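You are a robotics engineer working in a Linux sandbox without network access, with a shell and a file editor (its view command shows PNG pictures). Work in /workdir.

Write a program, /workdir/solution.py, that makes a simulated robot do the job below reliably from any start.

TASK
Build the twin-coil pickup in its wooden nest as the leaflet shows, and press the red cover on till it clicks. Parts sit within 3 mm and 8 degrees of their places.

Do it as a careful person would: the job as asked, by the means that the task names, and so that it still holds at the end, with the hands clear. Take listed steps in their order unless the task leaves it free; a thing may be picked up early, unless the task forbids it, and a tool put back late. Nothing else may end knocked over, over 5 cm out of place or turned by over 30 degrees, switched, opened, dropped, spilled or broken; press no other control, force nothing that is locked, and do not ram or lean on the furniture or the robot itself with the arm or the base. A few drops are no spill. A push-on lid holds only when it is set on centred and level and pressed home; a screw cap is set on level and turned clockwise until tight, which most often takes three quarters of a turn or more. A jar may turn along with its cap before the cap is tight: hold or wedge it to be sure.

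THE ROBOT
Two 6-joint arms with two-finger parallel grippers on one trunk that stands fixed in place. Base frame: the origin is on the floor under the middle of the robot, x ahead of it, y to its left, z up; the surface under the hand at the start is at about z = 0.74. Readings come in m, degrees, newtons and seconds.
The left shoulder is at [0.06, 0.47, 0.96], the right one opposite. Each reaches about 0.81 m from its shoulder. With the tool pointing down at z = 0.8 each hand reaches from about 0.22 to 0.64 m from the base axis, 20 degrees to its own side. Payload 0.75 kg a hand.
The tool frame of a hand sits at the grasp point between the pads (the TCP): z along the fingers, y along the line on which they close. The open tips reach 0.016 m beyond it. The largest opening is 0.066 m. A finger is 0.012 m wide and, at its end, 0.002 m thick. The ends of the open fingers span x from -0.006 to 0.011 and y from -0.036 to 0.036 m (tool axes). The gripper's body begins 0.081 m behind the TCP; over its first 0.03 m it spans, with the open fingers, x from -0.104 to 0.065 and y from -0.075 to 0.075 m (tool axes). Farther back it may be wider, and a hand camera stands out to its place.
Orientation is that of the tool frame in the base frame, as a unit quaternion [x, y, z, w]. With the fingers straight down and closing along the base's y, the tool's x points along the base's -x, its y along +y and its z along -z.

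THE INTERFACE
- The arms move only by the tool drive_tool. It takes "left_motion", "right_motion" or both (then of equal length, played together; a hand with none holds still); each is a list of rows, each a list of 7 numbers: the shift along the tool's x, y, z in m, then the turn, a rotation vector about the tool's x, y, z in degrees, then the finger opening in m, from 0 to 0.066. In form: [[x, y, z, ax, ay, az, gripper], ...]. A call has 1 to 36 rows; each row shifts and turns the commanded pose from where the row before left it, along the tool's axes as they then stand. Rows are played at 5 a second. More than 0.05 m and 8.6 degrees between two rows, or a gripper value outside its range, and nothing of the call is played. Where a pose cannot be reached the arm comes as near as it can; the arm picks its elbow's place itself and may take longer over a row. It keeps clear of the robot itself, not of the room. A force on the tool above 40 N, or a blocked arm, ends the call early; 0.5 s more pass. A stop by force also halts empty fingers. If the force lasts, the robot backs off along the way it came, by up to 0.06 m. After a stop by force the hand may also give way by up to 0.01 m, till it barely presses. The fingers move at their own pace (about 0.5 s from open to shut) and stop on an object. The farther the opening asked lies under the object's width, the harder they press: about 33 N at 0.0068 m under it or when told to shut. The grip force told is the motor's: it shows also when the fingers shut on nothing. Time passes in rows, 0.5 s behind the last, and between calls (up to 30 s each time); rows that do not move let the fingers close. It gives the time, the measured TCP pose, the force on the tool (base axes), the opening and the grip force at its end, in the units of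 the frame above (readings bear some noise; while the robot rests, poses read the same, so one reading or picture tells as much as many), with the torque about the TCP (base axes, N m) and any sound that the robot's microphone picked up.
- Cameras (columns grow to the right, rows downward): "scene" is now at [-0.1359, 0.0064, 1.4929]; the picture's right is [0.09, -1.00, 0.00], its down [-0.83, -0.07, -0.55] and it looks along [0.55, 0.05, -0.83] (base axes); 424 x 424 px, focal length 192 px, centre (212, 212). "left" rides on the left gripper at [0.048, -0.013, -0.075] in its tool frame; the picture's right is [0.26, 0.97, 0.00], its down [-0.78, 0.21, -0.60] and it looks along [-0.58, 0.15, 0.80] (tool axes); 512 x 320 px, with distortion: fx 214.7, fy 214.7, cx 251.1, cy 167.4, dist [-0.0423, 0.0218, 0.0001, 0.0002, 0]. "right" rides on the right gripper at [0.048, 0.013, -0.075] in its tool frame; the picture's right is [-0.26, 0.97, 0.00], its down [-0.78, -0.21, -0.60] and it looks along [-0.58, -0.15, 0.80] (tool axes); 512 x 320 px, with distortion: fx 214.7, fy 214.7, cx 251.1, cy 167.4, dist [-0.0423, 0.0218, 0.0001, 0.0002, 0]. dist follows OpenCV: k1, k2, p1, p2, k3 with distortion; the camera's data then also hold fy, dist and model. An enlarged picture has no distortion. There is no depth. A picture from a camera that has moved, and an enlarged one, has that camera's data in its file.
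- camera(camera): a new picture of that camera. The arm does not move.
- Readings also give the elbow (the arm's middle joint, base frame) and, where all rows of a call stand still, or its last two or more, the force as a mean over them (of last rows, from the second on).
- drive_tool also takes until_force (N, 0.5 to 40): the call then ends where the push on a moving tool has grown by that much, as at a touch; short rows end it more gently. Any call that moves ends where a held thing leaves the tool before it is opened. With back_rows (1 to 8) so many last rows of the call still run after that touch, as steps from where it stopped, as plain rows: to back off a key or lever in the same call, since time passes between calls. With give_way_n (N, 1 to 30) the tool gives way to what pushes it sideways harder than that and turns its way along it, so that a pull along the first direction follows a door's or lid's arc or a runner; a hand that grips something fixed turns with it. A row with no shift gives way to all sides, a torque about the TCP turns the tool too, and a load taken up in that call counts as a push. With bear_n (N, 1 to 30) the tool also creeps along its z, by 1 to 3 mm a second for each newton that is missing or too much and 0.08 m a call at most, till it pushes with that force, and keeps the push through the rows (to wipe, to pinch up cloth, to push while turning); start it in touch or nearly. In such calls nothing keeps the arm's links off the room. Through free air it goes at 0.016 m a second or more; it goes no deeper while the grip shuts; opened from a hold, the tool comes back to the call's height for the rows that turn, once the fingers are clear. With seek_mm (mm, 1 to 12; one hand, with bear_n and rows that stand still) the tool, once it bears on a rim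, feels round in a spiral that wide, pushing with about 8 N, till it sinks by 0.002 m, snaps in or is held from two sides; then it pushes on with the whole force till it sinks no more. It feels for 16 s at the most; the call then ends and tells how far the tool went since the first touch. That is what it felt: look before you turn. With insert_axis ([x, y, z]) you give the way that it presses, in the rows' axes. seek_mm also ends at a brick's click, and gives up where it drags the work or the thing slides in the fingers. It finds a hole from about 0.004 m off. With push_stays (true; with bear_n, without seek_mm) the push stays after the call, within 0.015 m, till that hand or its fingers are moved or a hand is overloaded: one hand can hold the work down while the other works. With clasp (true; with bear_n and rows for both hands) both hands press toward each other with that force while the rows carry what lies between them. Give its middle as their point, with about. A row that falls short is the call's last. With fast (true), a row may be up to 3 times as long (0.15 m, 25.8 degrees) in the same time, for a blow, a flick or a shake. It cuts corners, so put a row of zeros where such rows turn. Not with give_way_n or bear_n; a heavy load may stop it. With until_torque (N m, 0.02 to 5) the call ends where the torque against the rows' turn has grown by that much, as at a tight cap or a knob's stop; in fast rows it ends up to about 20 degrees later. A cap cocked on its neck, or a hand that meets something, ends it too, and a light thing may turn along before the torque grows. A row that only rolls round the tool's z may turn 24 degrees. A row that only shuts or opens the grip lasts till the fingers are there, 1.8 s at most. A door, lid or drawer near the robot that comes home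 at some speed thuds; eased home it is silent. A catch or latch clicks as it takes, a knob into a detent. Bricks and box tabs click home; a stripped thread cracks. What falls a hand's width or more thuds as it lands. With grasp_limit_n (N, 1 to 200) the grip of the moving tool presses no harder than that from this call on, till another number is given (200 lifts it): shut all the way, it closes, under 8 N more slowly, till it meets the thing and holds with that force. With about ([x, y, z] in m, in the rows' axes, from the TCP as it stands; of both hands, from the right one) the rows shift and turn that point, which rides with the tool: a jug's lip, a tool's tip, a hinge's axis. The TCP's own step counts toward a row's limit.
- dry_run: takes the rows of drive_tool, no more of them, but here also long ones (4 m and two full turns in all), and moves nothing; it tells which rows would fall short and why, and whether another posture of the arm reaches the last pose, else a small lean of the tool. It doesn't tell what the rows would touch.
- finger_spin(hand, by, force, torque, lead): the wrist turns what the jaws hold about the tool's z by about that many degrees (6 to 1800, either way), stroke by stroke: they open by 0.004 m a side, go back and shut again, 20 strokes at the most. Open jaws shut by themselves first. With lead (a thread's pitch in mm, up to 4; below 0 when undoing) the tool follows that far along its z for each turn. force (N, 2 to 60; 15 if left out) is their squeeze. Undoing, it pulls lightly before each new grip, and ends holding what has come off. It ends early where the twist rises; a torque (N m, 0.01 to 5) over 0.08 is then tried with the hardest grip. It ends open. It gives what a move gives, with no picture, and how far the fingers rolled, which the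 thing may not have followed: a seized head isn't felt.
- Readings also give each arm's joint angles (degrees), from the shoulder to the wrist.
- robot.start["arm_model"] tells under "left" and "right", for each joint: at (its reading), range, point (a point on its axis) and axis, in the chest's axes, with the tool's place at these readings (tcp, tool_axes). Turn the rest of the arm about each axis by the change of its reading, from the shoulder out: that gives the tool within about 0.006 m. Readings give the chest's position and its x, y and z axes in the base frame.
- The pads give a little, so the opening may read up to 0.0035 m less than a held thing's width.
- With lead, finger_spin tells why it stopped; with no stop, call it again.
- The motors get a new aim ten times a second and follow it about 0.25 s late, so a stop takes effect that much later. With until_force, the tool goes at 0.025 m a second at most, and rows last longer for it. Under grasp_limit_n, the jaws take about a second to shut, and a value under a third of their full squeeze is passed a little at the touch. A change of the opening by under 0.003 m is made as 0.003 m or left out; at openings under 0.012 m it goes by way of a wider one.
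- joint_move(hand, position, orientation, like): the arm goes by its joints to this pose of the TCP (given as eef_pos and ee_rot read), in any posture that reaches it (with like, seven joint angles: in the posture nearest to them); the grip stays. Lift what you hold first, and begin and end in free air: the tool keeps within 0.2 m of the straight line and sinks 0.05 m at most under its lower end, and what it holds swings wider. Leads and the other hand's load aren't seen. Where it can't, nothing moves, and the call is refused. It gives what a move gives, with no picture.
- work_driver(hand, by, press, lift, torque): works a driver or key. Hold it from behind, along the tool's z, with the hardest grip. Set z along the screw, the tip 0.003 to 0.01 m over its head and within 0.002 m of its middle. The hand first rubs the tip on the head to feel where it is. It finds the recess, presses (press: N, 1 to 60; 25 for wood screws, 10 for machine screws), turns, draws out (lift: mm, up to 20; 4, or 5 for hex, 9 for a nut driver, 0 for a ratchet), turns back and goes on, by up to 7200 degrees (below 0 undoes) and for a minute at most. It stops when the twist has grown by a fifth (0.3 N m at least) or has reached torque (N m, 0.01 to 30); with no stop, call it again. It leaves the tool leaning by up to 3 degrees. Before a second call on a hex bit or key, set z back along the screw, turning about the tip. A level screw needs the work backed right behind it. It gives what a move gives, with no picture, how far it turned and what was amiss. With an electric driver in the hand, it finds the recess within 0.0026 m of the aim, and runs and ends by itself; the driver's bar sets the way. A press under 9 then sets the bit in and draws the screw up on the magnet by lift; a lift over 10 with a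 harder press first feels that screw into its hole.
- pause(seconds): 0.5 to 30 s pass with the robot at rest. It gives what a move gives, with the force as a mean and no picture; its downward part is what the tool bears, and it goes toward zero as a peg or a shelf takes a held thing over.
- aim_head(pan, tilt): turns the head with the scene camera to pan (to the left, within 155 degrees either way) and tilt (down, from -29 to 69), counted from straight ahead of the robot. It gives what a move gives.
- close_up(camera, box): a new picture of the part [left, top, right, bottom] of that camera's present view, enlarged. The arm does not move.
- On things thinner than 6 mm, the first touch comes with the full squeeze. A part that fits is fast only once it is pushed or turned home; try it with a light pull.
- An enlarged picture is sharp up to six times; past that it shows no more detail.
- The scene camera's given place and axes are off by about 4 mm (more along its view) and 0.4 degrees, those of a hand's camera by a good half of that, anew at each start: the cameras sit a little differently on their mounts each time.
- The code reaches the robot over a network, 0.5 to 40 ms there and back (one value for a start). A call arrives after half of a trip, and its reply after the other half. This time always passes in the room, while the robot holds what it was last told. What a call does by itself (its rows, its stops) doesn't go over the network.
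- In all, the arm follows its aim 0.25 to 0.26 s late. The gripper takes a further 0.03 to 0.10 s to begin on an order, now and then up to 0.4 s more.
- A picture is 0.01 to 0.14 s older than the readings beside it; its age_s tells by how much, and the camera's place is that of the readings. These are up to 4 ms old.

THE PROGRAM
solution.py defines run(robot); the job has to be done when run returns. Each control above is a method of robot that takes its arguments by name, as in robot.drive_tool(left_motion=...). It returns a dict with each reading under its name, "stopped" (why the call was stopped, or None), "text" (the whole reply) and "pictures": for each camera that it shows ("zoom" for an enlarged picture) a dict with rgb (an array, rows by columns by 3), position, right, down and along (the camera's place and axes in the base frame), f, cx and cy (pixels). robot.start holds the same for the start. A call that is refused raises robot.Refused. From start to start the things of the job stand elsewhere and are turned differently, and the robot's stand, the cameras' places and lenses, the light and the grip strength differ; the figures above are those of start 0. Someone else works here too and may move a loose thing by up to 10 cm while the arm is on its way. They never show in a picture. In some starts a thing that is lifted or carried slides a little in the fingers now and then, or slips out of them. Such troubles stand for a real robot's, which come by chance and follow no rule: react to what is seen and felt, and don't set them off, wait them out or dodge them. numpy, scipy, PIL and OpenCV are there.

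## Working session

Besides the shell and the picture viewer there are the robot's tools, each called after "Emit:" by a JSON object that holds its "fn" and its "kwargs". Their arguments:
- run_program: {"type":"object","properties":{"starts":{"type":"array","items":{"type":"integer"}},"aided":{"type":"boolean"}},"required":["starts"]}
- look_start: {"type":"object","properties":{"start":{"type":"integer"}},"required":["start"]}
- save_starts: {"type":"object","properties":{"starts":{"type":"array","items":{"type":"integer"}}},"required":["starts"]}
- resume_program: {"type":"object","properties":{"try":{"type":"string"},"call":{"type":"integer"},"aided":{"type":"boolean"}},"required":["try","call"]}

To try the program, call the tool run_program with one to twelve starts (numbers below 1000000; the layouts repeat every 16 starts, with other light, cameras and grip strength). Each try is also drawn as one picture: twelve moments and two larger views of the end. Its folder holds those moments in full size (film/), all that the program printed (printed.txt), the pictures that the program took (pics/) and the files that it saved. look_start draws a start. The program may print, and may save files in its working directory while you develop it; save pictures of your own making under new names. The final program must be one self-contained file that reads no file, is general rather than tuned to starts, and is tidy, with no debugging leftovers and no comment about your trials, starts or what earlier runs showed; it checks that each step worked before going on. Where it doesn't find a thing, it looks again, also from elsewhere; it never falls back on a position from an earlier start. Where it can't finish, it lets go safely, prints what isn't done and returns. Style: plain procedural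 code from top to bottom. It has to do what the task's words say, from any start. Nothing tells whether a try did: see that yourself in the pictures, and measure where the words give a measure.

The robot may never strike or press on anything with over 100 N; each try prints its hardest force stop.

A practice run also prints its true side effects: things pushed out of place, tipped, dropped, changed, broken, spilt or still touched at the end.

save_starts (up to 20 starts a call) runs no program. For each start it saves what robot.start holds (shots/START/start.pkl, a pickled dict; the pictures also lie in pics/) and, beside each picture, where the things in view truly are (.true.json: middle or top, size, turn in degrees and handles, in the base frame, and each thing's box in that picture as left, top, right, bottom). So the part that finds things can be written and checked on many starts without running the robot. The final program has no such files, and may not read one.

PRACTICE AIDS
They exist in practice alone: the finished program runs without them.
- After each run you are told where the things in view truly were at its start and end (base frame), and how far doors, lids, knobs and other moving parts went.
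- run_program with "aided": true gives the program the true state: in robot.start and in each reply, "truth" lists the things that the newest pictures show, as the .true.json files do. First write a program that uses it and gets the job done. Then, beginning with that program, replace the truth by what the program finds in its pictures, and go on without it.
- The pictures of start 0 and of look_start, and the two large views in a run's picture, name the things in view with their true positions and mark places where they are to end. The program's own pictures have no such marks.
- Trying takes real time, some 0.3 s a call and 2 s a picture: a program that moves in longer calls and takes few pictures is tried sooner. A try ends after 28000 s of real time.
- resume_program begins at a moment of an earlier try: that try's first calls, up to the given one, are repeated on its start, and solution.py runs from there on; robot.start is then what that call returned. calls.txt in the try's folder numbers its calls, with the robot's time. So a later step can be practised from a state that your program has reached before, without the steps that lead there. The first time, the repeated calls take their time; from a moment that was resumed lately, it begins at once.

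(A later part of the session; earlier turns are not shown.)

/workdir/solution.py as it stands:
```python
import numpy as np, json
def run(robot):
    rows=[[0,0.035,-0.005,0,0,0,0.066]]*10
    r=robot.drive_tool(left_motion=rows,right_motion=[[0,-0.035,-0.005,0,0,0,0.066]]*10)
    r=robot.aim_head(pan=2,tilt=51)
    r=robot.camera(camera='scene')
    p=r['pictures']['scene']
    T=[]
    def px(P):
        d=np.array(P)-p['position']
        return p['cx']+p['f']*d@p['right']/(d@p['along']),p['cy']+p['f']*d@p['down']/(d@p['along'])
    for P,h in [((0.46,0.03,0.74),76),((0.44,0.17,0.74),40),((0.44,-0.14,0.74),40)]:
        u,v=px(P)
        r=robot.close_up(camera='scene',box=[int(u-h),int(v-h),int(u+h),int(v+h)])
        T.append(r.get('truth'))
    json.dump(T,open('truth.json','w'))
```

Emit:
{"fn": "run_program", "kwargs": {"starts": [9,10,11,12,13,14,15,0], "aided": true}}

```text
start 9: the program ran to its end; ended at 4 s after 6 calls; force stops 0; side effects: none; picture: runs/005_start9/film.png
truly, at the start (base frame, m): green pickup base middle [0.291, 0.175, 0.752], turned -72.0 degrees; grey bar magnet middle [0.351, 0.022, 0.744], turned 89.0 degrees; wound coil middle [0.566, -0.131, 0.747], turned -51.0 degrees; grey bar magnet middle [0.294, -0.132, 0.744], turned -14.0 degrees; wound coil middle [0.428, -0.057, 0.747], turned -5.0 degrees; steel pole piece middle [0.294, -0.109, 0.745], turned 166.0 degrees; steel pole piece middle [0.545, 0.326, 0.75], turned -73.0 degrees; steel pole piece middle [0.307, -0.068, 0.75], turned 29.0 degrees; steel pole piece middle [0.374, 0.306, 0.75], turned 99.0 degrees; steel pole piece middle [0.465, 0.278, 0.75], turned -56.0 degrees; steel pole piece middle [0.55, 0.053, 0.75], turned 17.0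 degrees; steel pole piece middle [0.33, 0.024, 0.75], turned -101.0 degrees; steel pole piece middle [0.523, -0.019, 0.75], turned -70.0 degrees; red pickup cover middle [0.577, 0.147, 0.754], turned -120.0 degrees; silver knurled nut middle [0.325, 0.355, 0.744], turned -90.0 degrees; silver knurled nut middle [0.385, 0.355, 0.744], turned -90.0 degrees
truly, at the end (base frame, m): green pickup base middle [0.291, 0.175, 0.752], turned -72.0 degrees; grey bar magnet middle [0.351, 0.022, 0.744], turned 89.0 degrees; wound coil middle [0.566, -0.131, 0.747], turned -51.0 degrees; grey bar magnet middle [0.294, -0.132, 0.744], turned -14.0 degrees; wound coil middle [0.428, -0.057, 0.747], turned -5.0 degrees; steel pole piece middle [0.294, -0.109, 0.745], turned 166.0 degrees; steel pole piece middle [0.545, 0.326, 0.75], turned -73.0 degrees; steel pole piece middle [0.307, -0.068, 0.75], turned 29.0 degrees; steel pole piece middle [0.374, 0.306, 0.75], turned 99.0 degrees; steel pole piece middle [0.465, 0.278, 0.75], turned -56.0 degrees; steel pole piece middle [0.55, 0.053, 0.75], turned 17.0 degrees; steel pole piece middle [0.33, 0.024, 0.75], turned -101.0 degrees; steel pole piece middle [0.523, -0.019, 0.75], turned -70.0 degrees; red pickup cover middle [0.577, 0.147, 0.754], turned -120.0 degrees; tapered control panel middle [0.32, 0.5, 0.751], turned -90.0 degrees; brown carton left bottom flap middle [0.328, -0.465, 0.748], turned to 0.0 degrees (shut 90.0, open 0.0)
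truly, parts that move: brown carton left bottom flap turns from 90 (shut) to 0 (open) degrees: 0 at the start, 0 to 0 on the way, 0 at the end

start 10: the program ran to its end; ended at 4 s after 6 calls; force stops 0; side effects: none; picture: runs/005_start10/film.png
truly, at the start (base frame, m): green pickup base middle [0.342, 0.074, 0.761], turned -78.0 degrees; grey bar magnet middle [0.328, -0.04, 0.744], turned 119.0 degrees; wound coil middle [0.547, 0.061, 0.747], turned 171.0 degrees; grey bar magnet middle [0.465, -0.066, 0.744], turned 94.0 degrees; wound coil middle [0.517, -0.086, 0.747], turned -75.0 degrees; steel pole piece middle [0.341, 0.185, 0.75], turned -5.0 degrees; steel pole piece middle [0.575, 0.136, 0.75], turned -66.0 degrees; steel pole piece middle [0.589, -0.025, 0.75], turned 174.0 degrees; steel pole piece middle [0.51, 0.164, 0.75], turned -173.0 degrees; steel pole piece middle [0.396, -0.018, 0.75], turned -149.0 degrees; steel pole piece middle [0.469, -0.009, 0.75], turned -98.0 degrees; steel pole piece middle [0.505, 0.126, 0.75], turned 167.0 degrees; red pickup cover middle [0.565, 0.315, 0.754], turned -102.0 degrees; red tape gun middle [0.439, -0.228, 0.769], turned 5.0 degrees; silver knurled nut middle [0.385, 0.405, 0.744], turned -90.0 degrees; silver knurled nut middle [0.325, 0.405, 0.744], turned -90.0 degrees
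truly, at the end (base frame, m): green pickup base middle [0.342, 0.074, 0.761], turned -78.0 degrees; grey bar magnet middle [0.328, -0.04, 0.744], turned 119.0 degrees; wound coil middle [0.547, 0.061, 0.747], turned 171.0 degrees; grey bar magnet middle [0.465, -0.066, 0.744], turned 94.0 degrees; wound coil middle [0.517, -0.086, 0.747], turned -75.0 degrees; steel pole piece middle [0.341, 0.185, 0.75], turned -5.0 degrees; steel pole piece middle [0.575, 0.136, 0.75], turned -66.0 degrees; steel pole piece middle [0.589, -0.025, 0.75], turned 174.0 degrees; steel pole piece middle [0.51, 0.164, 0.75], turned -173.0 degrees; steel pole piece middle [0.396, -0.018, 0.75], turned -149.0 degrees; steel pole piece middle [0.469, -0.009, 0.75], turned -98.0 degrees; steel pole piece middle [0.505, 0.126, 0.75], turned 167.0 degrees; red pickup cover middle [0.565, 0.315, 0.754], turned -102.0 degrees; brown carton left bottom flap middle [0.328, -0.415, 0.748], turned to 0.0 degrees (shut 90.0, open 0.0); brown carton left wall middle [0.415, -0.415, 0.748], turned to 2.0 degrees (shut 90.0, open 0.0); brown carton front bottom flap middle [0.324, -0.445, 0.742], turned to 0.0 degrees (shut 90.0, open 0.0)
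truly, parts that move: brown carton left bottom flap turns from 90 (shut) to 0 (open) degrees: 0 at the start, 0 to 0 on the way, 0 at the end; brown carton left wall turns from 90 (shut) to 0 (open) degrees: 2 at the start, 2 to 2 on the way, 2 at the end; brown carton front bottom flap turns from 90 (shut) to 0 (open) degrees: 0 at the start, 0 to 0 on the way, 0 at the end

start 11: the program ran to its end; ended at 4 s after 6 calls; force stops 0; side effects: none; picture: runs/005_start11/film.png
truly, at the start (base frame, m): green pickup base middle [0.601, 0.114, 0.752], turned -100.0 degrees; grey bar magnet middle [0.56, -0.254, 0.744], turned 155.0 degrees; wound coil middle [0.369, -0.235, 0.747], turned -65.0 degrees; grey bar magnet middle [0.379, 0.025, 0.744], turned 38.0 degrees; wound coil middle [0.532, -0.159, 0.747], turned 24.0 degrees; steel pole piece middle [0.319, -0.027, 0.75], turned 17.0 degrees; steel pole piece middle [0.306, 0.105, 0.75], turned -70.0 degrees; steel pole piece middle [0.632, -0.212, 0.75], turned -2.0 degrees; steel pole piece middle [0.35, 0.084, 0.75], turned 6.0 degrees; steel pole piece middle [0.378, -0.141, 0.75], turned 67.0 degrees; steel pole piece middle [0.333, -0.123, 0.75], turned 164.0 degrees; steel pole piece middle [0.429, -0.156, 0.75], turned 78.0 degrees; steel pole piece middle [0.394, -0.052, 0.75], turned -163.0 degrees; red pickup cover middle [0.582, -0.016, 0.754], turned -93.0 degrees; silver knurled nut middle [0.375, 0.255, 0.744], turned -90.0 degrees; silver knurled nut middle [0.435, 0.255, 0.744], turned -90.0 degrees
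truly, at the end (base frame, m): green pickup base middle [0.601, 0.114, 0.752], turned -100.0 degrees; grey bar magnet middle [0.56, -0.254, 0.744], turned 155.0 degrees; wound coil middle [0.369, -0.235, 0.747], turned -65.0 degrees; grey bar magnet middle [0.379, 0.025, 0.744], turned 38.0 degrees; wound coil middle [0.532, -0.159, 0.747], turned 24.0 degrees; steel pole piece middle [0.319, -0.027, 0.75], turned 17.0 degrees; steel pole piece middle [0.306, 0.105, 0.75], turned -70.0 degrees; steel pole piece middle [0.632, -0.212, 0.75], turned -2.0 degrees; steel pole piece middle [0.35, 0.084, 0.75], turned 6.0 degrees; steel pole piece middle [0.378, -0.141, 0.75], turned 67.0 degrees; steel pole piece middle [0.333, -0.123, 0.75], turned 164.0 degrees; steel pole piece middle [0.429, -0.156, 0.75], turned 78.0 degrees; steel pole piece middle [0.394, -0.052, 0.75], turned -163.0 degrees; red pickup cover middle [0.582, -0.016, 0.754], turned -93.0 degrees; tapered control panel middle [0.37, 0.4, 0.751], turned -90.0 degrees; silver knurled nut middle [0.375, 0.255, 0.744], turned -90.0 degrees

start 12: the program ran to its end; ended at 4 s after 6 calls; force stops 0; side effects: none; picture: runs/005_start12/film.png
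truly, at the start (base frame, m): green pickup base middle [0.312, -0.021, 0.757], turned 81.0 degrees; grey bar magnet middle [0.442, -0.175, 0.744], turned 179.0 degrees; wound coil middle [0.483, -0.112, 0.747], turned -2.0 degrees; grey bar magnet middle [0.414, -0.044, 0.744], turned 115.0 degrees; wound coil middle [0.587, -0.147, 0.747], turned 106.0 degrees; steel pole piece middle [0.383, -0.182, 0.75], turned 162.0 degrees; steel pole piece middle [0.632, 0.248, 0.75], turned 158.0 degrees; steel pole piece middle [0.423, 0.013, 0.75], turned -25.0 degrees; steel pole piece middle [0.328, 0.07, 0.75], turned -149.0 degrees; steel pole piece middle [0.358, 0.193, 0.75], turned 19.0 degrees; steel pole piece middle [0.363, 0.07, 0.75], turned -24.0 degrees; steel pole piece middle [0.302, -0.143, 0.75], turned 76.0 degrees; red pickup cover middle [0.588, -0.025, 0.754], turned 6.0 degrees; silver knurled nut middle [0.435, 0.305, 0.744], turned -90.0 degrees; silver knurled nut middle [0.495, 0.305, 0.744], turned -90.0 degrees; red jack nut middle [0.555, 0.305, 0.744], turned -90.0 degrees
truly, at the end (base frame, m): green pickup base middle [0.312, -0.021, 0.757], turned 81.0 degrees; grey bar magnet middle [0.442, -0.175, 0.744], turned 179.0 degrees; wound coil middle [0.483, -0.112, 0.747], turned -2.0 degrees; grey bar magnet middle [0.414, -0.044, 0.744], turned 115.0 degrees; wound coil middle [0.587, -0.147, 0.747], turned 106.0 degrees; steel pole piece middle [0.383, -0.182, 0.75], turned 162.0 degrees; steel pole piece middle [0.632, 0.248, 0.75], turned 158.0 degrees; steel pole piece middle [0.423, 0.013, 0.75], turned -25.0 degrees; steel pole piece middle [0.302, -0.143, 0.75], turned 76.0 degrees; red pickup cover middle [0.588, -0.025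, 0.754], turned 6.0 degrees; brown carton left bottom flap middle [0.378, -0.515, 0.748], turned to 0.0 degrees (shut 90.0, open 0.0); red tape gun middle [0.489, -0.328, 0.769], turned 5.0 degrees; brown carton left wall middle [0.465, -0.515, 0.748], turned to 2.0 degrees (shut 90.0, open 0.0); brown carton front bottom flap middle [0.374, -0.545, 0.742], turned to 0.0 degrees (shut 90.0, open 0.0); brown carton middle [0.465, -0.545, 0.742], turned -90.0 degrees; brown carton left top flap middle [0.553, -0.515, 0.748], turned to 0.0 degrees (shut 90.0, open 0.0)
truly, parts that move: brown carton left bottom flap turns from 90 (shut) to 0 (open) degrees: 0 at the start, 0 to 0 on the way, 0 at the end; brown carton left wall turns from 90 (shut) to 0 (open) degrees: 2 at the start, 2 to 2 on the way, 2 at the end; brown carton front bottom flap turns from 90 (shut) to 0 (open) degrees: 0 at the start, 0 to 0 on the way, 0 at the end; brown carton left top flap turns from 90 (shut) to 0 (open) degrees: 0 at the start, 0 to 0 on the way, 0 at the end

start 13: the program ran to its end; ended at 4 s after 6 calls; force stops 0; side effects: none; picture: runs/005_start13/film.png
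truly, at the start (base frame, m): green pickup base middle [0.313, -0.005, 0.762], turned -90.0 degrees; grey bar magnet middle [0.282, -0.202, 0.744], turned -138.0 degrees; wound coil middle [0.423, -0.163, 0.747], turned 127.0 degrees; grey bar magnet middle [0.292, -0.092, 0.744], turned -178.0 degrees; wound coil middle [0.533, -0.183, 0.747], turned 106.0 degrees; steel pole piece middle [0.489, 0.223, 0.75], turned -94.0 degrees; steel pole piece middle [0.376, -0.009, 0.75], turned 50.0 degrees; steel pole piece middle [0.557, 0.149, 0.75], turned -50.0 degrees; steel pole piece middle [0.439, 0.244, 0.75], turned 153.0 degrees; steel pole piece middle [0.349, -0.088, 0.75], turned -45.0 degrees; steel pole piece middle [0.326, -0.177, 0.745], turned -48.0 degrees; steel pole piece middle [0.381, 0.078, 0.75], turned -87.0 degrees; red pickup cover middle [0.532, 0.023, 0.754], turned 142.0 degrees; red tape gun middle [0.439, -0.328, 0.769], turned 5.0 degrees; silver knurled nut middle [0.325, 0.305, 0.744], turned -90.0 degrees; silver knurled nut middle [0.385, 0.305, 0.744], turned -90.0 degrees
truly, at the end (base frame, m): green pickup base middle [0.313, -0.005, 0.762], turned -90.0 degrees; grey bar magnet middle [0.282, -0.202, 0.744], turned -138.0 degrees; wound coil middle [0.423, -0.163, 0.747], turned 127.0 degrees; grey bar magnet middle [0.292, -0.092, 0.744], turned -178.0 degrees; wound coil middle [0.533, -0.183, 0.747], turned 106.0 degrees; steel pole piece middle [0.489, 0.223, 0.75], turned -94.0 degrees; steel pole piece middle [0.376, -0.009, 0.75], turned 50.0 degrees; steel pole piece middle [0.557, 0.149, 0.75], turned -50.0 degrees; steel pole piece middle [0.439, 0.244, 0.75], turned 153.0 degrees; steel pole piece middle [0.349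, -0.088, 0.75], turned -45.0 degrees; steel pole piece middle [0.326, -0.177, 0.745], turned -48.0 degrees; steel pole piece middle [0.381, 0.078, 0.75], turned -87.0 degrees; red pickup cover middle [0.532, 0.023, 0.754], turned 142.0 degrees; tapered control panel middle [0.32, 0.45, 0.751], turned -90.0 degrees; brown carton left bottom flap middle [0.328, -0.515, 0.748], turned to 0.0 degrees (shut 90.0, open 0.0); brown carton left wall middle [0.415, -0.515, 0.748], turned to 2.0 degrees (shut 90.0, open 0.0)
truly, parts that move: brown carton left bottom flap turns from 90 (shut) to 0 (open) degrees: 0 at the start, 0 to 0 on the way, 0 at the end; brown carton left wall turns from 90 (shut) to 0 (open) degrees: 2 at the start, 2 to 2 on the way, 2 at the end

start 14: the program ran to its end; ended at 4 s after 6 calls; force stops 0; side effects: none; picture: runs/005_start14/film.png
truly, at the start (base frame, m): green pickup base middle [0.371, -0.004, 0.76], turned -108.0 degrees; grey bar magnet middle [0.365, -0.198, 0.744], turned -112.0 degrees; wound coil middle [0.45, -0.235, 0.747], turned -89.0 degrees; grey bar magnet middle [0.317, -0.018, 0.744], turned -95.0 degrees; wound coil middle [0.595, -0.2, 0.747], turned -123.0 degrees; steel pole piece middle [0.407, -0.145, 0.75], turned -23.0 degrees; steel pole piece middle [0.387, 0.085, 0.75], turned 124.0 degrees; steel pole piece middle [0.581, 0.177, 0.75], turned -17.0 degrees; steel pole piece middle [0.441, 0.203, 0.75], turned 104.0 degrees; steel pole piece middle [0.499, 0.208, 0.75], turned -89.0 degrees; red pickup cover middle [0.59, -0.002, 0.754], turned -85.0 degrees; red tape gun middle [0.489, -0.378, 0.769], turned 5.0 degrees; silver knurled nut middle [0.375, 0.255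, 0.744], turned -90.0 degrees; silver knurled nut middle [0.435, 0.255, 0.744], turned -90.0 degrees; silver knurled nut middle [0.495, 0.255, 0.744], turned -90.0 degrees; brown carton left wall middle [0.465, -0.565, 0.748], turned to 2.0 degrees (shut 90.0, open 0.0)
truly, at the end (base frame, m): green pickup base middle [0.371, -0.004, 0.76], turned -108.0 degrees; grey bar magnet middle [0.365, -0.198, 0.744], turned -112.0 degrees; wound coil middle [0.45, -0.235, 0.747], turned -89.0 degrees; grey bar magnet middle [0.317, -0.018, 0.744], turned -95.0 degrees; wound coil middle [0.595, -0.2, 0.747], turned -123.0 degrees; steel pole piece middle [0.407, -0.145, 0.75], turned -23.0 degrees; steel pole piece middle [0.596, -0.113, 0.75], turned 172.0 degrees; steel pole piece middle [0.387, 0.085, 0.75], turned 124.0 degrees; steel pole piece middle [0.581, 0.177, 0.75], turned -17.0 degrees; steel pole piece middle [0.305, -0.114, 0.75], turned 111.0 degrees; steel pole piece middle [0.441, 0.203, 0.75], turned 104.0 degrees; steel pole piece middle [0.499, 0.208, 0.75], turned -89.0 degrees; steel pole piece middle [0.285, -0.051, 0.75], turned -144.0 degrees; red pickup cover middle [0.59, -0.002, 0.754], turned -85.0 degrees; brown carton left wall middle [0.465, -0.565, 0.748], turned to 2.0 degrees (shut 90.0, open 0.0); brown carton left bottom flap middle [0.378, -0.565, 0.748], turned to 0.0 degrees (shut 90.0, open 0.0)
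truly, parts that move: brown carton left wall turns from 90 (shut) to 0 (open) degrees: 2 at the start, 2 to 2 on the way, 2 at the end; brown carton left bottom flap turns from 90 (shut) to 0 (open) degrees: 0 at the start, 0 to 0 on the way, 0 at the end; brown carton front bottom flap turns from 90 (shut) to 0 (open) degrees: 0 at the start, 0 to 0 on the way, 0 at the end; brown carton back wall turns from 90 (shut) to 0 (open) degrees: 178 at the start, 178 to 178 on the way, 178 at the end

start 15: the program ran to its end; ended at 4 s after 6 calls; force stops 0; side effects: none; picture: runs/005_start15/film.png
truly, at the start (base frame, m): green pickup base middle [0.284, 0.156, 0.758], turned -129.0 degrees; grey bar magnet middle [0.292, -0.105, 0.744], turned -170.0 degrees; wound coil middle [0.365, 0.009, 0.747], turned -13.0 degrees; grey bar magnet middle [0.433, -0.103, 0.744], turned 20.0 degrees; wound coil middle [0.551, -0.088, 0.747], turned -124.0 degrees; steel pole piece middle [0.573, 0.194, 0.75], turned 50.0 degrees; steel pole piece middle [0.516, 0.198, 0.75], turned -131.0 degrees; steel pole piece middle [0.459, 0.327, 0.75], turned 22.0 degrees; steel pole piece middle [0.546, 0.361, 0.75], turned -3.0 degrees; steel pole piece middle [0.567, 0.259, 0.75], turned 82.0 degrees; steel pole piece middle [0.583, 0.303, 0.75], turned -65.0 degrees; steel pole piece middle [0.574, 0.017, 0.75], turned -3.0 degrees; steel pole piece middle [0.591, 0.107, 0.75], turned -65.0 degrees; red pickup cover middle [0.523, 0.114, 0.754], turned -81.0 degrees; red tape gun middle [0.439, -0.228, 0.769], turned 5.0 degrees; silver knurled nut middle [0.325, 0.405, 0.744], turned -90.0 degrees
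truly, at the end (base frame, m): green pickup base middle [0.284, 0.156, 0.758], turned -129.0 degrees; grey bar magnet middle [0.292, -0.105, 0.744], turned -170.0 degrees; wound coil middle [0.365, 0.009, 0.747], turned -13.0 degrees; grey bar magnet middle [0.433, -0.103, 0.744], turned 20.0 degrees; wound coil middle [0.551, -0.088, 0.747], turned -124.0 degrees; steel pole piece middle [0.573, 0.194, 0.75], turned 50.0 degrees; steel pole piece middle [0.516, 0.198, 0.75], turned -131.0 degrees; steel pole piece middle [0.459, 0.327, 0.75], turned 22.0 degrees; steel pole piece middle [0.546, 0.361, 0.75], turned -3.0 degrees; steel pole piece middle [0.567, 0.259, 0.75], turned 82.0 degrees; steel pole piece middle [0.583, 0.303, 0.75], turned -65.0 degrees; steel pole piece middle [0.574, 0.017, 0.75], turned -3.0 degrees; steel pole piece middle [0.591, 0.107, 0.75], turned -65.0 degrees; red pickup cover middle [0.523, 0.114, 0.754], turned -81.0 degrees; brown carton left bottom flap middle [0.328, -0.415, 0.748], turned to 0.0 degrees (shut 90.0, open 0.0); brown carton left wall middle [0.415, -0.415, 0.748], turned to 2.0 degrees (shut 90.0, open 0.0)
truly, parts that move: brown carton left bottom flap turns from 90 (shut) to 0 (open) degrees: 0 at the start, 0 to 0 on the way, 0 at the end; brown carton left wall turns from 90 (shut) to 0 (open) degrees: 2 at the start, 2 to 2 on the way, 2 at the end

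start 0: the program ran to its end; ended at 4 s after 6 calls; force stops 0; side effects: none; picture: runs/005_start0/film.png
truly, at the start (base frame, m): green pickup base middle [0.358, -0.019, 0.762], turned -92.0 degrees; grey bar magnet middle [0.298, -0.211, 0.744], turned -68.0 degrees; wound coil middle [0.549, -0.199, 0.747], turned -120.0 degrees; grey bar magnet middle [0.478, -0.179, 0.744], turned 65.0 degrees; wound coil middle [0.39, -0.213, 0.747], turned -168.0 degrees; steel pole piece middle [0.509, 0.055, 0.75], turned -70.0 degrees; steel pole piece middle [0.614, 0.176, 0.75], turned 100.0 degrees; steel pole piece middle [0.63, -0.169, 0.75], turned -125.0 degrees; steel pole piece middle [0.418, 0.168, 0.75], turned 98.0 degrees; steel pole piece middle [0.43, 0.027, 0.75], turned -172.0 degrees; steel pole piece middle [0.33, 0.075, 0.75], turned -76.0 degrees; steel pole piece middle [0.366, 0.162, 0.75], turned -156.0 degrees; steel pole piece middle [0.302, 0.164, 0.75], turned -58.0 degrees; red pickup cover middle [0.619, -0.021, 0.754], turned 89.0 degrees; silver knurled nut middle [0.375, 0.255, 0.744], turned -90.0 degrees; silver knurled nut middle [0.435, 0.255, 0.744], turned -90.0 degrees
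truly, at the end (base frame, m): green pickup base middle [0.358, -0.019, 0.762], turned -92.0 degrees; grey bar magnet middle [0.298, -0.211, 0.744], turned -68.0 degrees; wound coil middle [0.549, -0.199, 0.747], turned -120.0 degrees; grey bar magnet middle [0.478, -0.179, 0.744], turned 65.0 degrees; wound coil middle [0.39, -0.213, 0.747], turned -168.0 degrees; steel pole piece middle [0.509, 0.055, 0.75], turned -70.0 degrees; steel pole piece middle [0.614, 0.176, 0.75], turned 100.0 degrees; steel pole piece middle [0.63, -0.169, 0.75], turned -125.0 degrees; steel pole piece middle [0.418, 0.168, 0.75], turned 98.0 degrees; steel pole piece middle [0.43, 0.027, 0.75], turned -172.0 degrees; steel pole piece middle [0.33, 0.075, 0.75], turned -76.0 degrees; steel pole piece middle [0.366, 0.162, 0.75], turned -156.0 degrees; steel pole piece middle [0.302, 0.164, 0.75], turned -58.0 degrees; red pickup cover middle [0.619, -0.021, 0.754], turned 89.0 degrees; tapered control panel middle [0.37, 0.4, 0.751], turned -90.0 degrees; brown carton left bottom flap middle [0.378, -0.565, 0.748], turned to 0.0 degrees (shut 90.0, open 0.0)
truly, parts that move: brown carton left bottom flap turns from 90 (shut) to 0 (open) degrees: 0 at the start, 0 to 0 on the way, 0 at the end
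```

```bash
cd /workdir; python3 - <<'E'
import cv2,glob,numpy as np
for k,ss in enumerate([range(1,9),list(range(9,16))+[0]]):
    ims=[]
    for s in ss:
        f=sorted(glob.glob(f'runs/00[45]_start{s}/pics/004_zoom.png'))[-1]
        i=cv2.imread(f)[90:330]
        i=cv2.resize(i,None,fx=2,fy=2,interpolation=cv2.INTER_CUBIC)
        cv2.putText(i,str(s),(5,25),0,0.9,(0,255,255),2)
        ims.append(i)
    cv2.imwrite(f'/tmp/lay{k}.png',np.vstack([np.hstack(ims[j:j+2]) for j in range(0,8,2)]))
E
```

```text
(no output)
```

View /tmp/lay0.png

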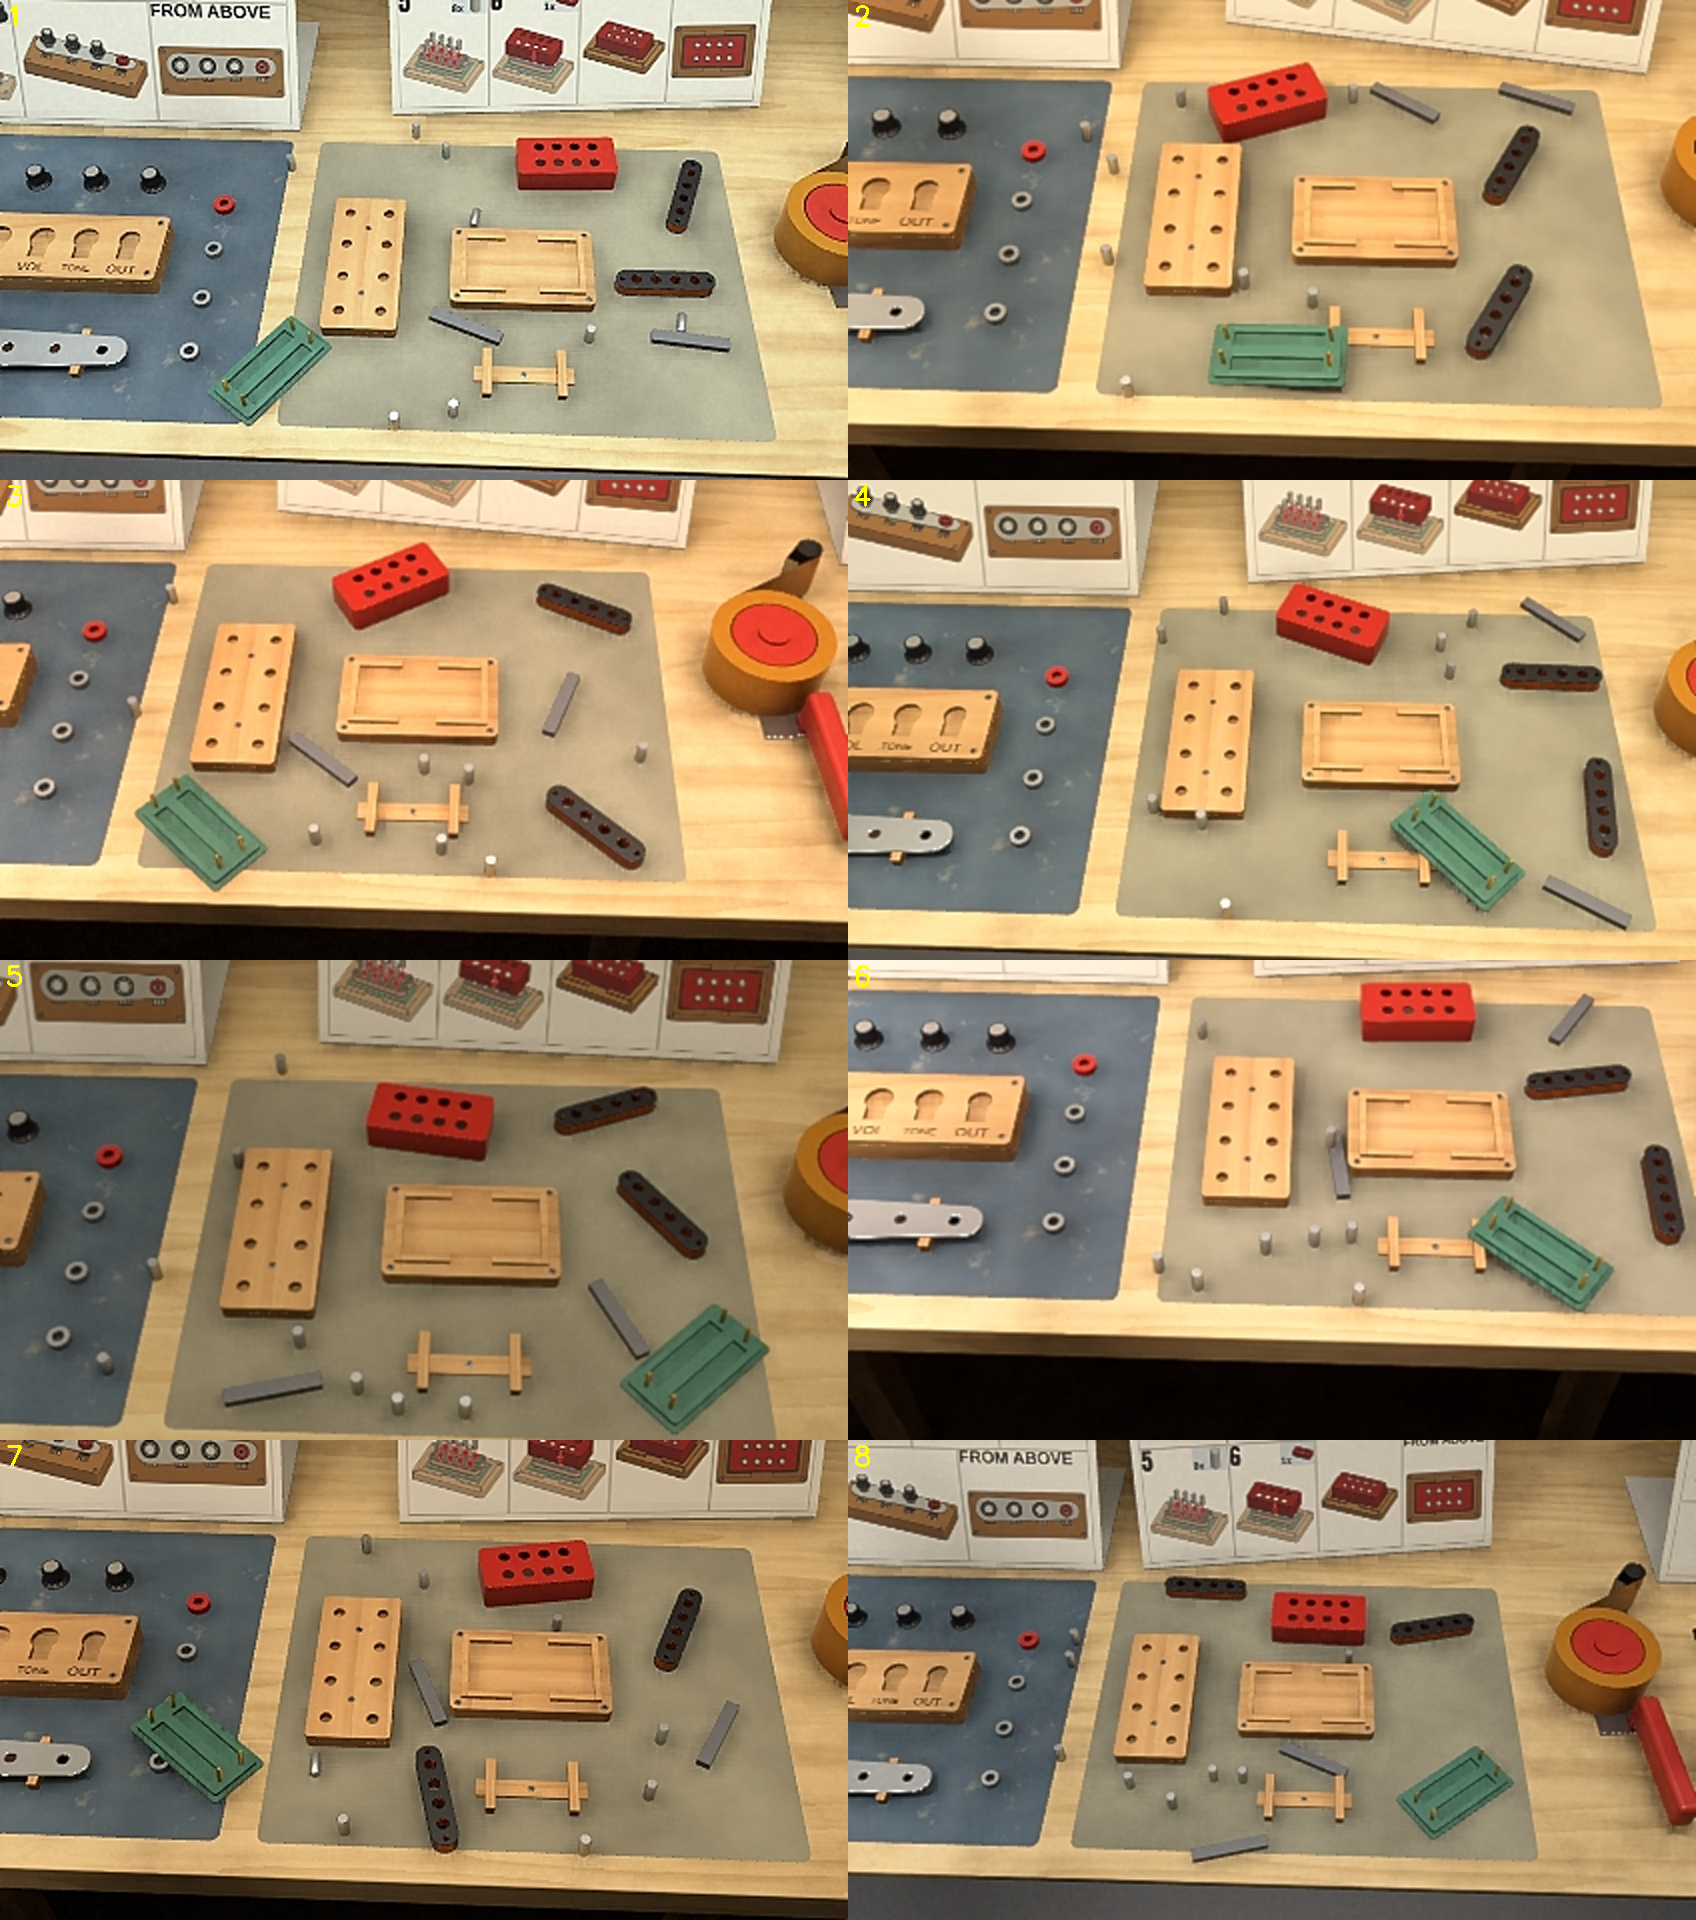

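View /tmp/lay1.png

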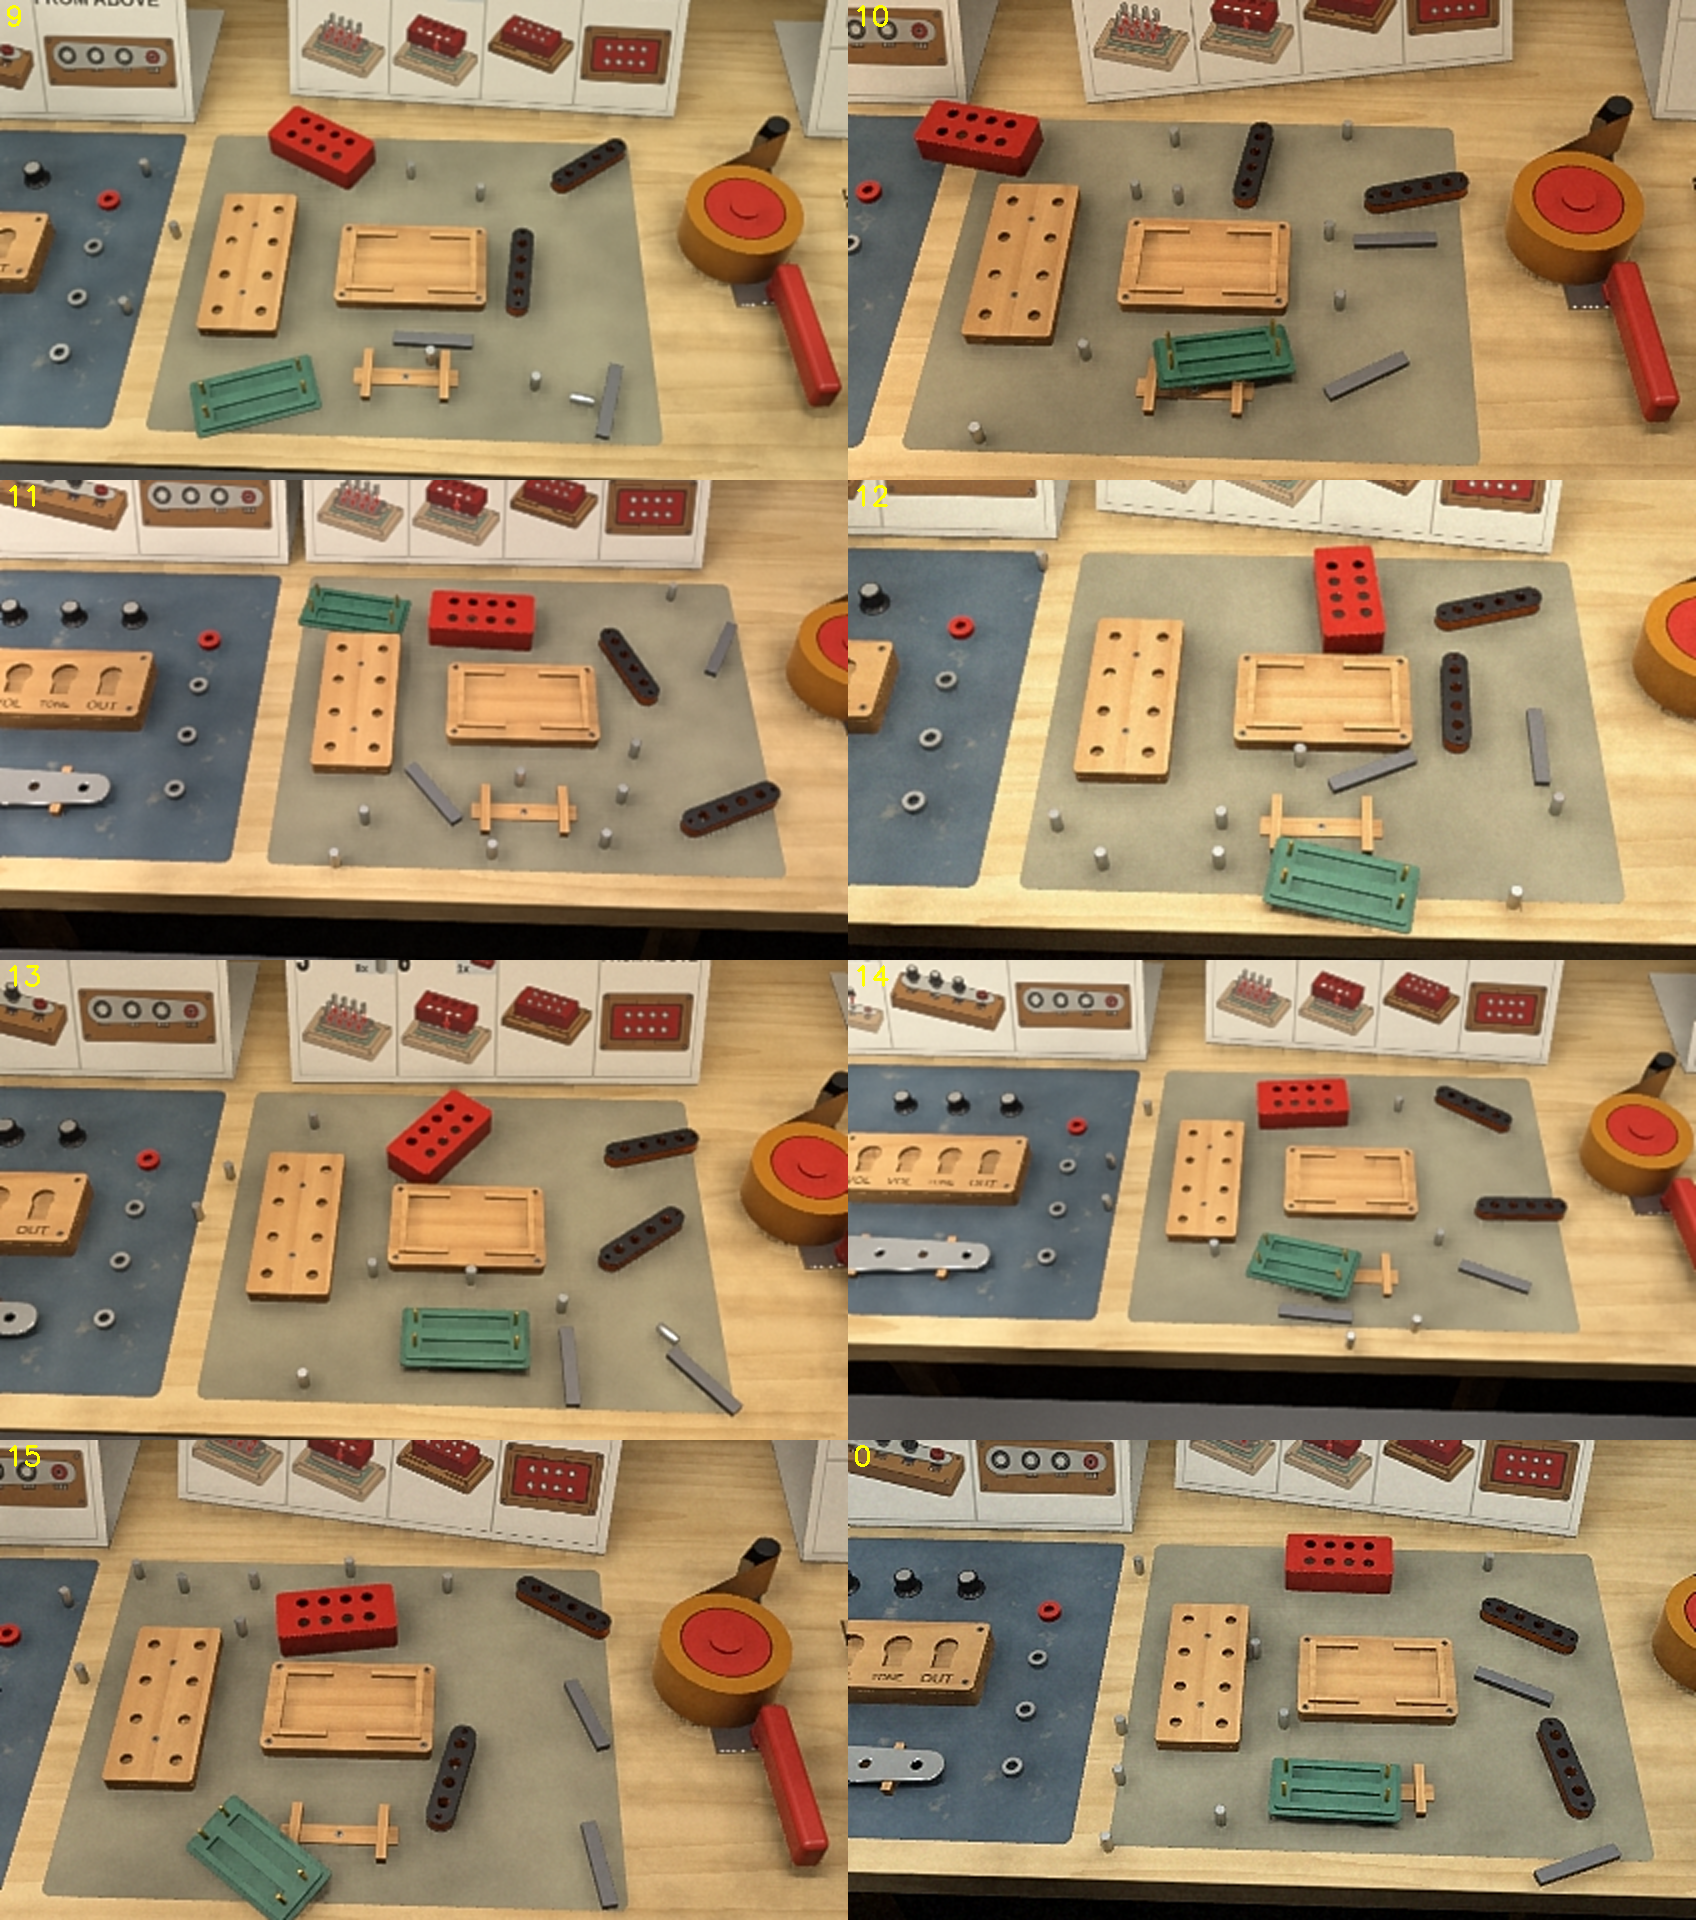

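```bash
cd /workdir; mkdir -p dev
cat > dev/base.py <<'E'
import numpy as np, json, pickle, os, sys
from scipy.spatial.transform import Rotation as Rot
def down(yaw=0.,pitch=0.):
    return (Rot.from_euler('z',yaw,degrees=True)*Rot.from_euler('y',180+pitch,degrees=True)).as_matrix()
class A:
    def __init__(s,robot):
        s.robot=robot; s.r=robot.start; s.cmd={h:s.pose(h) for h in('left','right')}; s.g={h:s.r[h+'_width'] for h in s.cmd}; s.log=[]
    def pose(s,h):
        return np.array(s.r[h+'_eef_pos'],float),Rot.from_quat(s.r[h+'_ee_rot']).as_matrix()
    def go(s,h,p=None,R=None,g=None,step=0.04,hold=0,**kw):
        p0,R0=s.cmd[h]; p=p0 if p is None else np.array(p,float); R=R0 if R is None else R
        if g is not None: s.g[h]=g
        rv=Rot.from_matrix(R0.T@R).as_rotvec()
        n=int(max(1,np.ceil(np.linalg.norm(p-p0)/step),np.ceil(np.degrees(np.linalg.norm(rv))/8)))
        rows=[];Rk=R0
        for k in range(n):
            rows.append([*(Rk.T@(p-p0)/n),*np.degrees(rv/n),s.g[h]]);Rk=Rk@Rot.from_rotvec(rv/n).as_matrix()
        rows+=[[0]*6+[s.g[h]]]*hold
        s.r=s.robot.drive_tool(**{h+'_motion':[[float(x) for x in r] for r in rows]},**kw); s.cmd[h]=(p,R)
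        q,Q=s.pose(h)
        print(h[0],'t',s.r['time'],'cmd',np.round(p*1e3,1),'err',np.round((q-p)*1e3,1),'rot',np.round(Rot.from_matrix(Q@R.T).as_rotvec(degrees=True),1),'F',s.r[h+'_force'],'w',s.r[h+'_width'],s.r['stopped'] or '')
        return s.r
    def pic(s,h,box=None):
        r=s.robot.camera(camera=h) if box is None else s.robot.close_up(camera=h,box=box)
        p=list(r['pictures'].values())[0]
        s.log.append(dict(h=h,pic=p,r={k:v for k,v in s.r.items() if k!='pictures'},truth=r.get('truth')))
        return r
    def save(s): pickle.dump(s.log,open('log.pkl','wb'))
E
cat dev/base.py - > solution.py <<'E'
def run(robot):
    a=A(robot)
    print(os.getcwd(), [m for m in dir(robot) if not m.startswith('_')])
    a.go('left',[0.3,0.4,1.0],down())
    h='right'
    r=a.go(h,[0.49,-0.05,0.86],down())
    print(r.keys(), r['pictures'].keys()); print(r['text'])
    a.go(h);a.go(h)
    r=a.pic(h); print(r.keys())
    r=a.pic(h,[96,0,416,320]); print(r['text'],{k:v for k,v in r['pictures']['zoom'].items() if k!='rgb'},r['pictures']['zoom']['rgb'].shape)
    r=a.pic(h,[128,40,384,200]); print(r['text'],{k:v for k,v in r['pictures']['zoom'].items() if k!='rgb'},r['pictures']['zoom']['rgb'].shape)
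    p=np.array([0.49,-0.05,0.81])
    a.go(h,p,hold=2)
    a.pic(h)
    for ax in range(3):
        for d in [1,1,1,1,1,1,-1,-1,-1,-1,-1,-1,-1,-1]:
            p[ax]+=d*0.001
            a.go(h,p)
    a.save()
E
```

```text
(no output)
```

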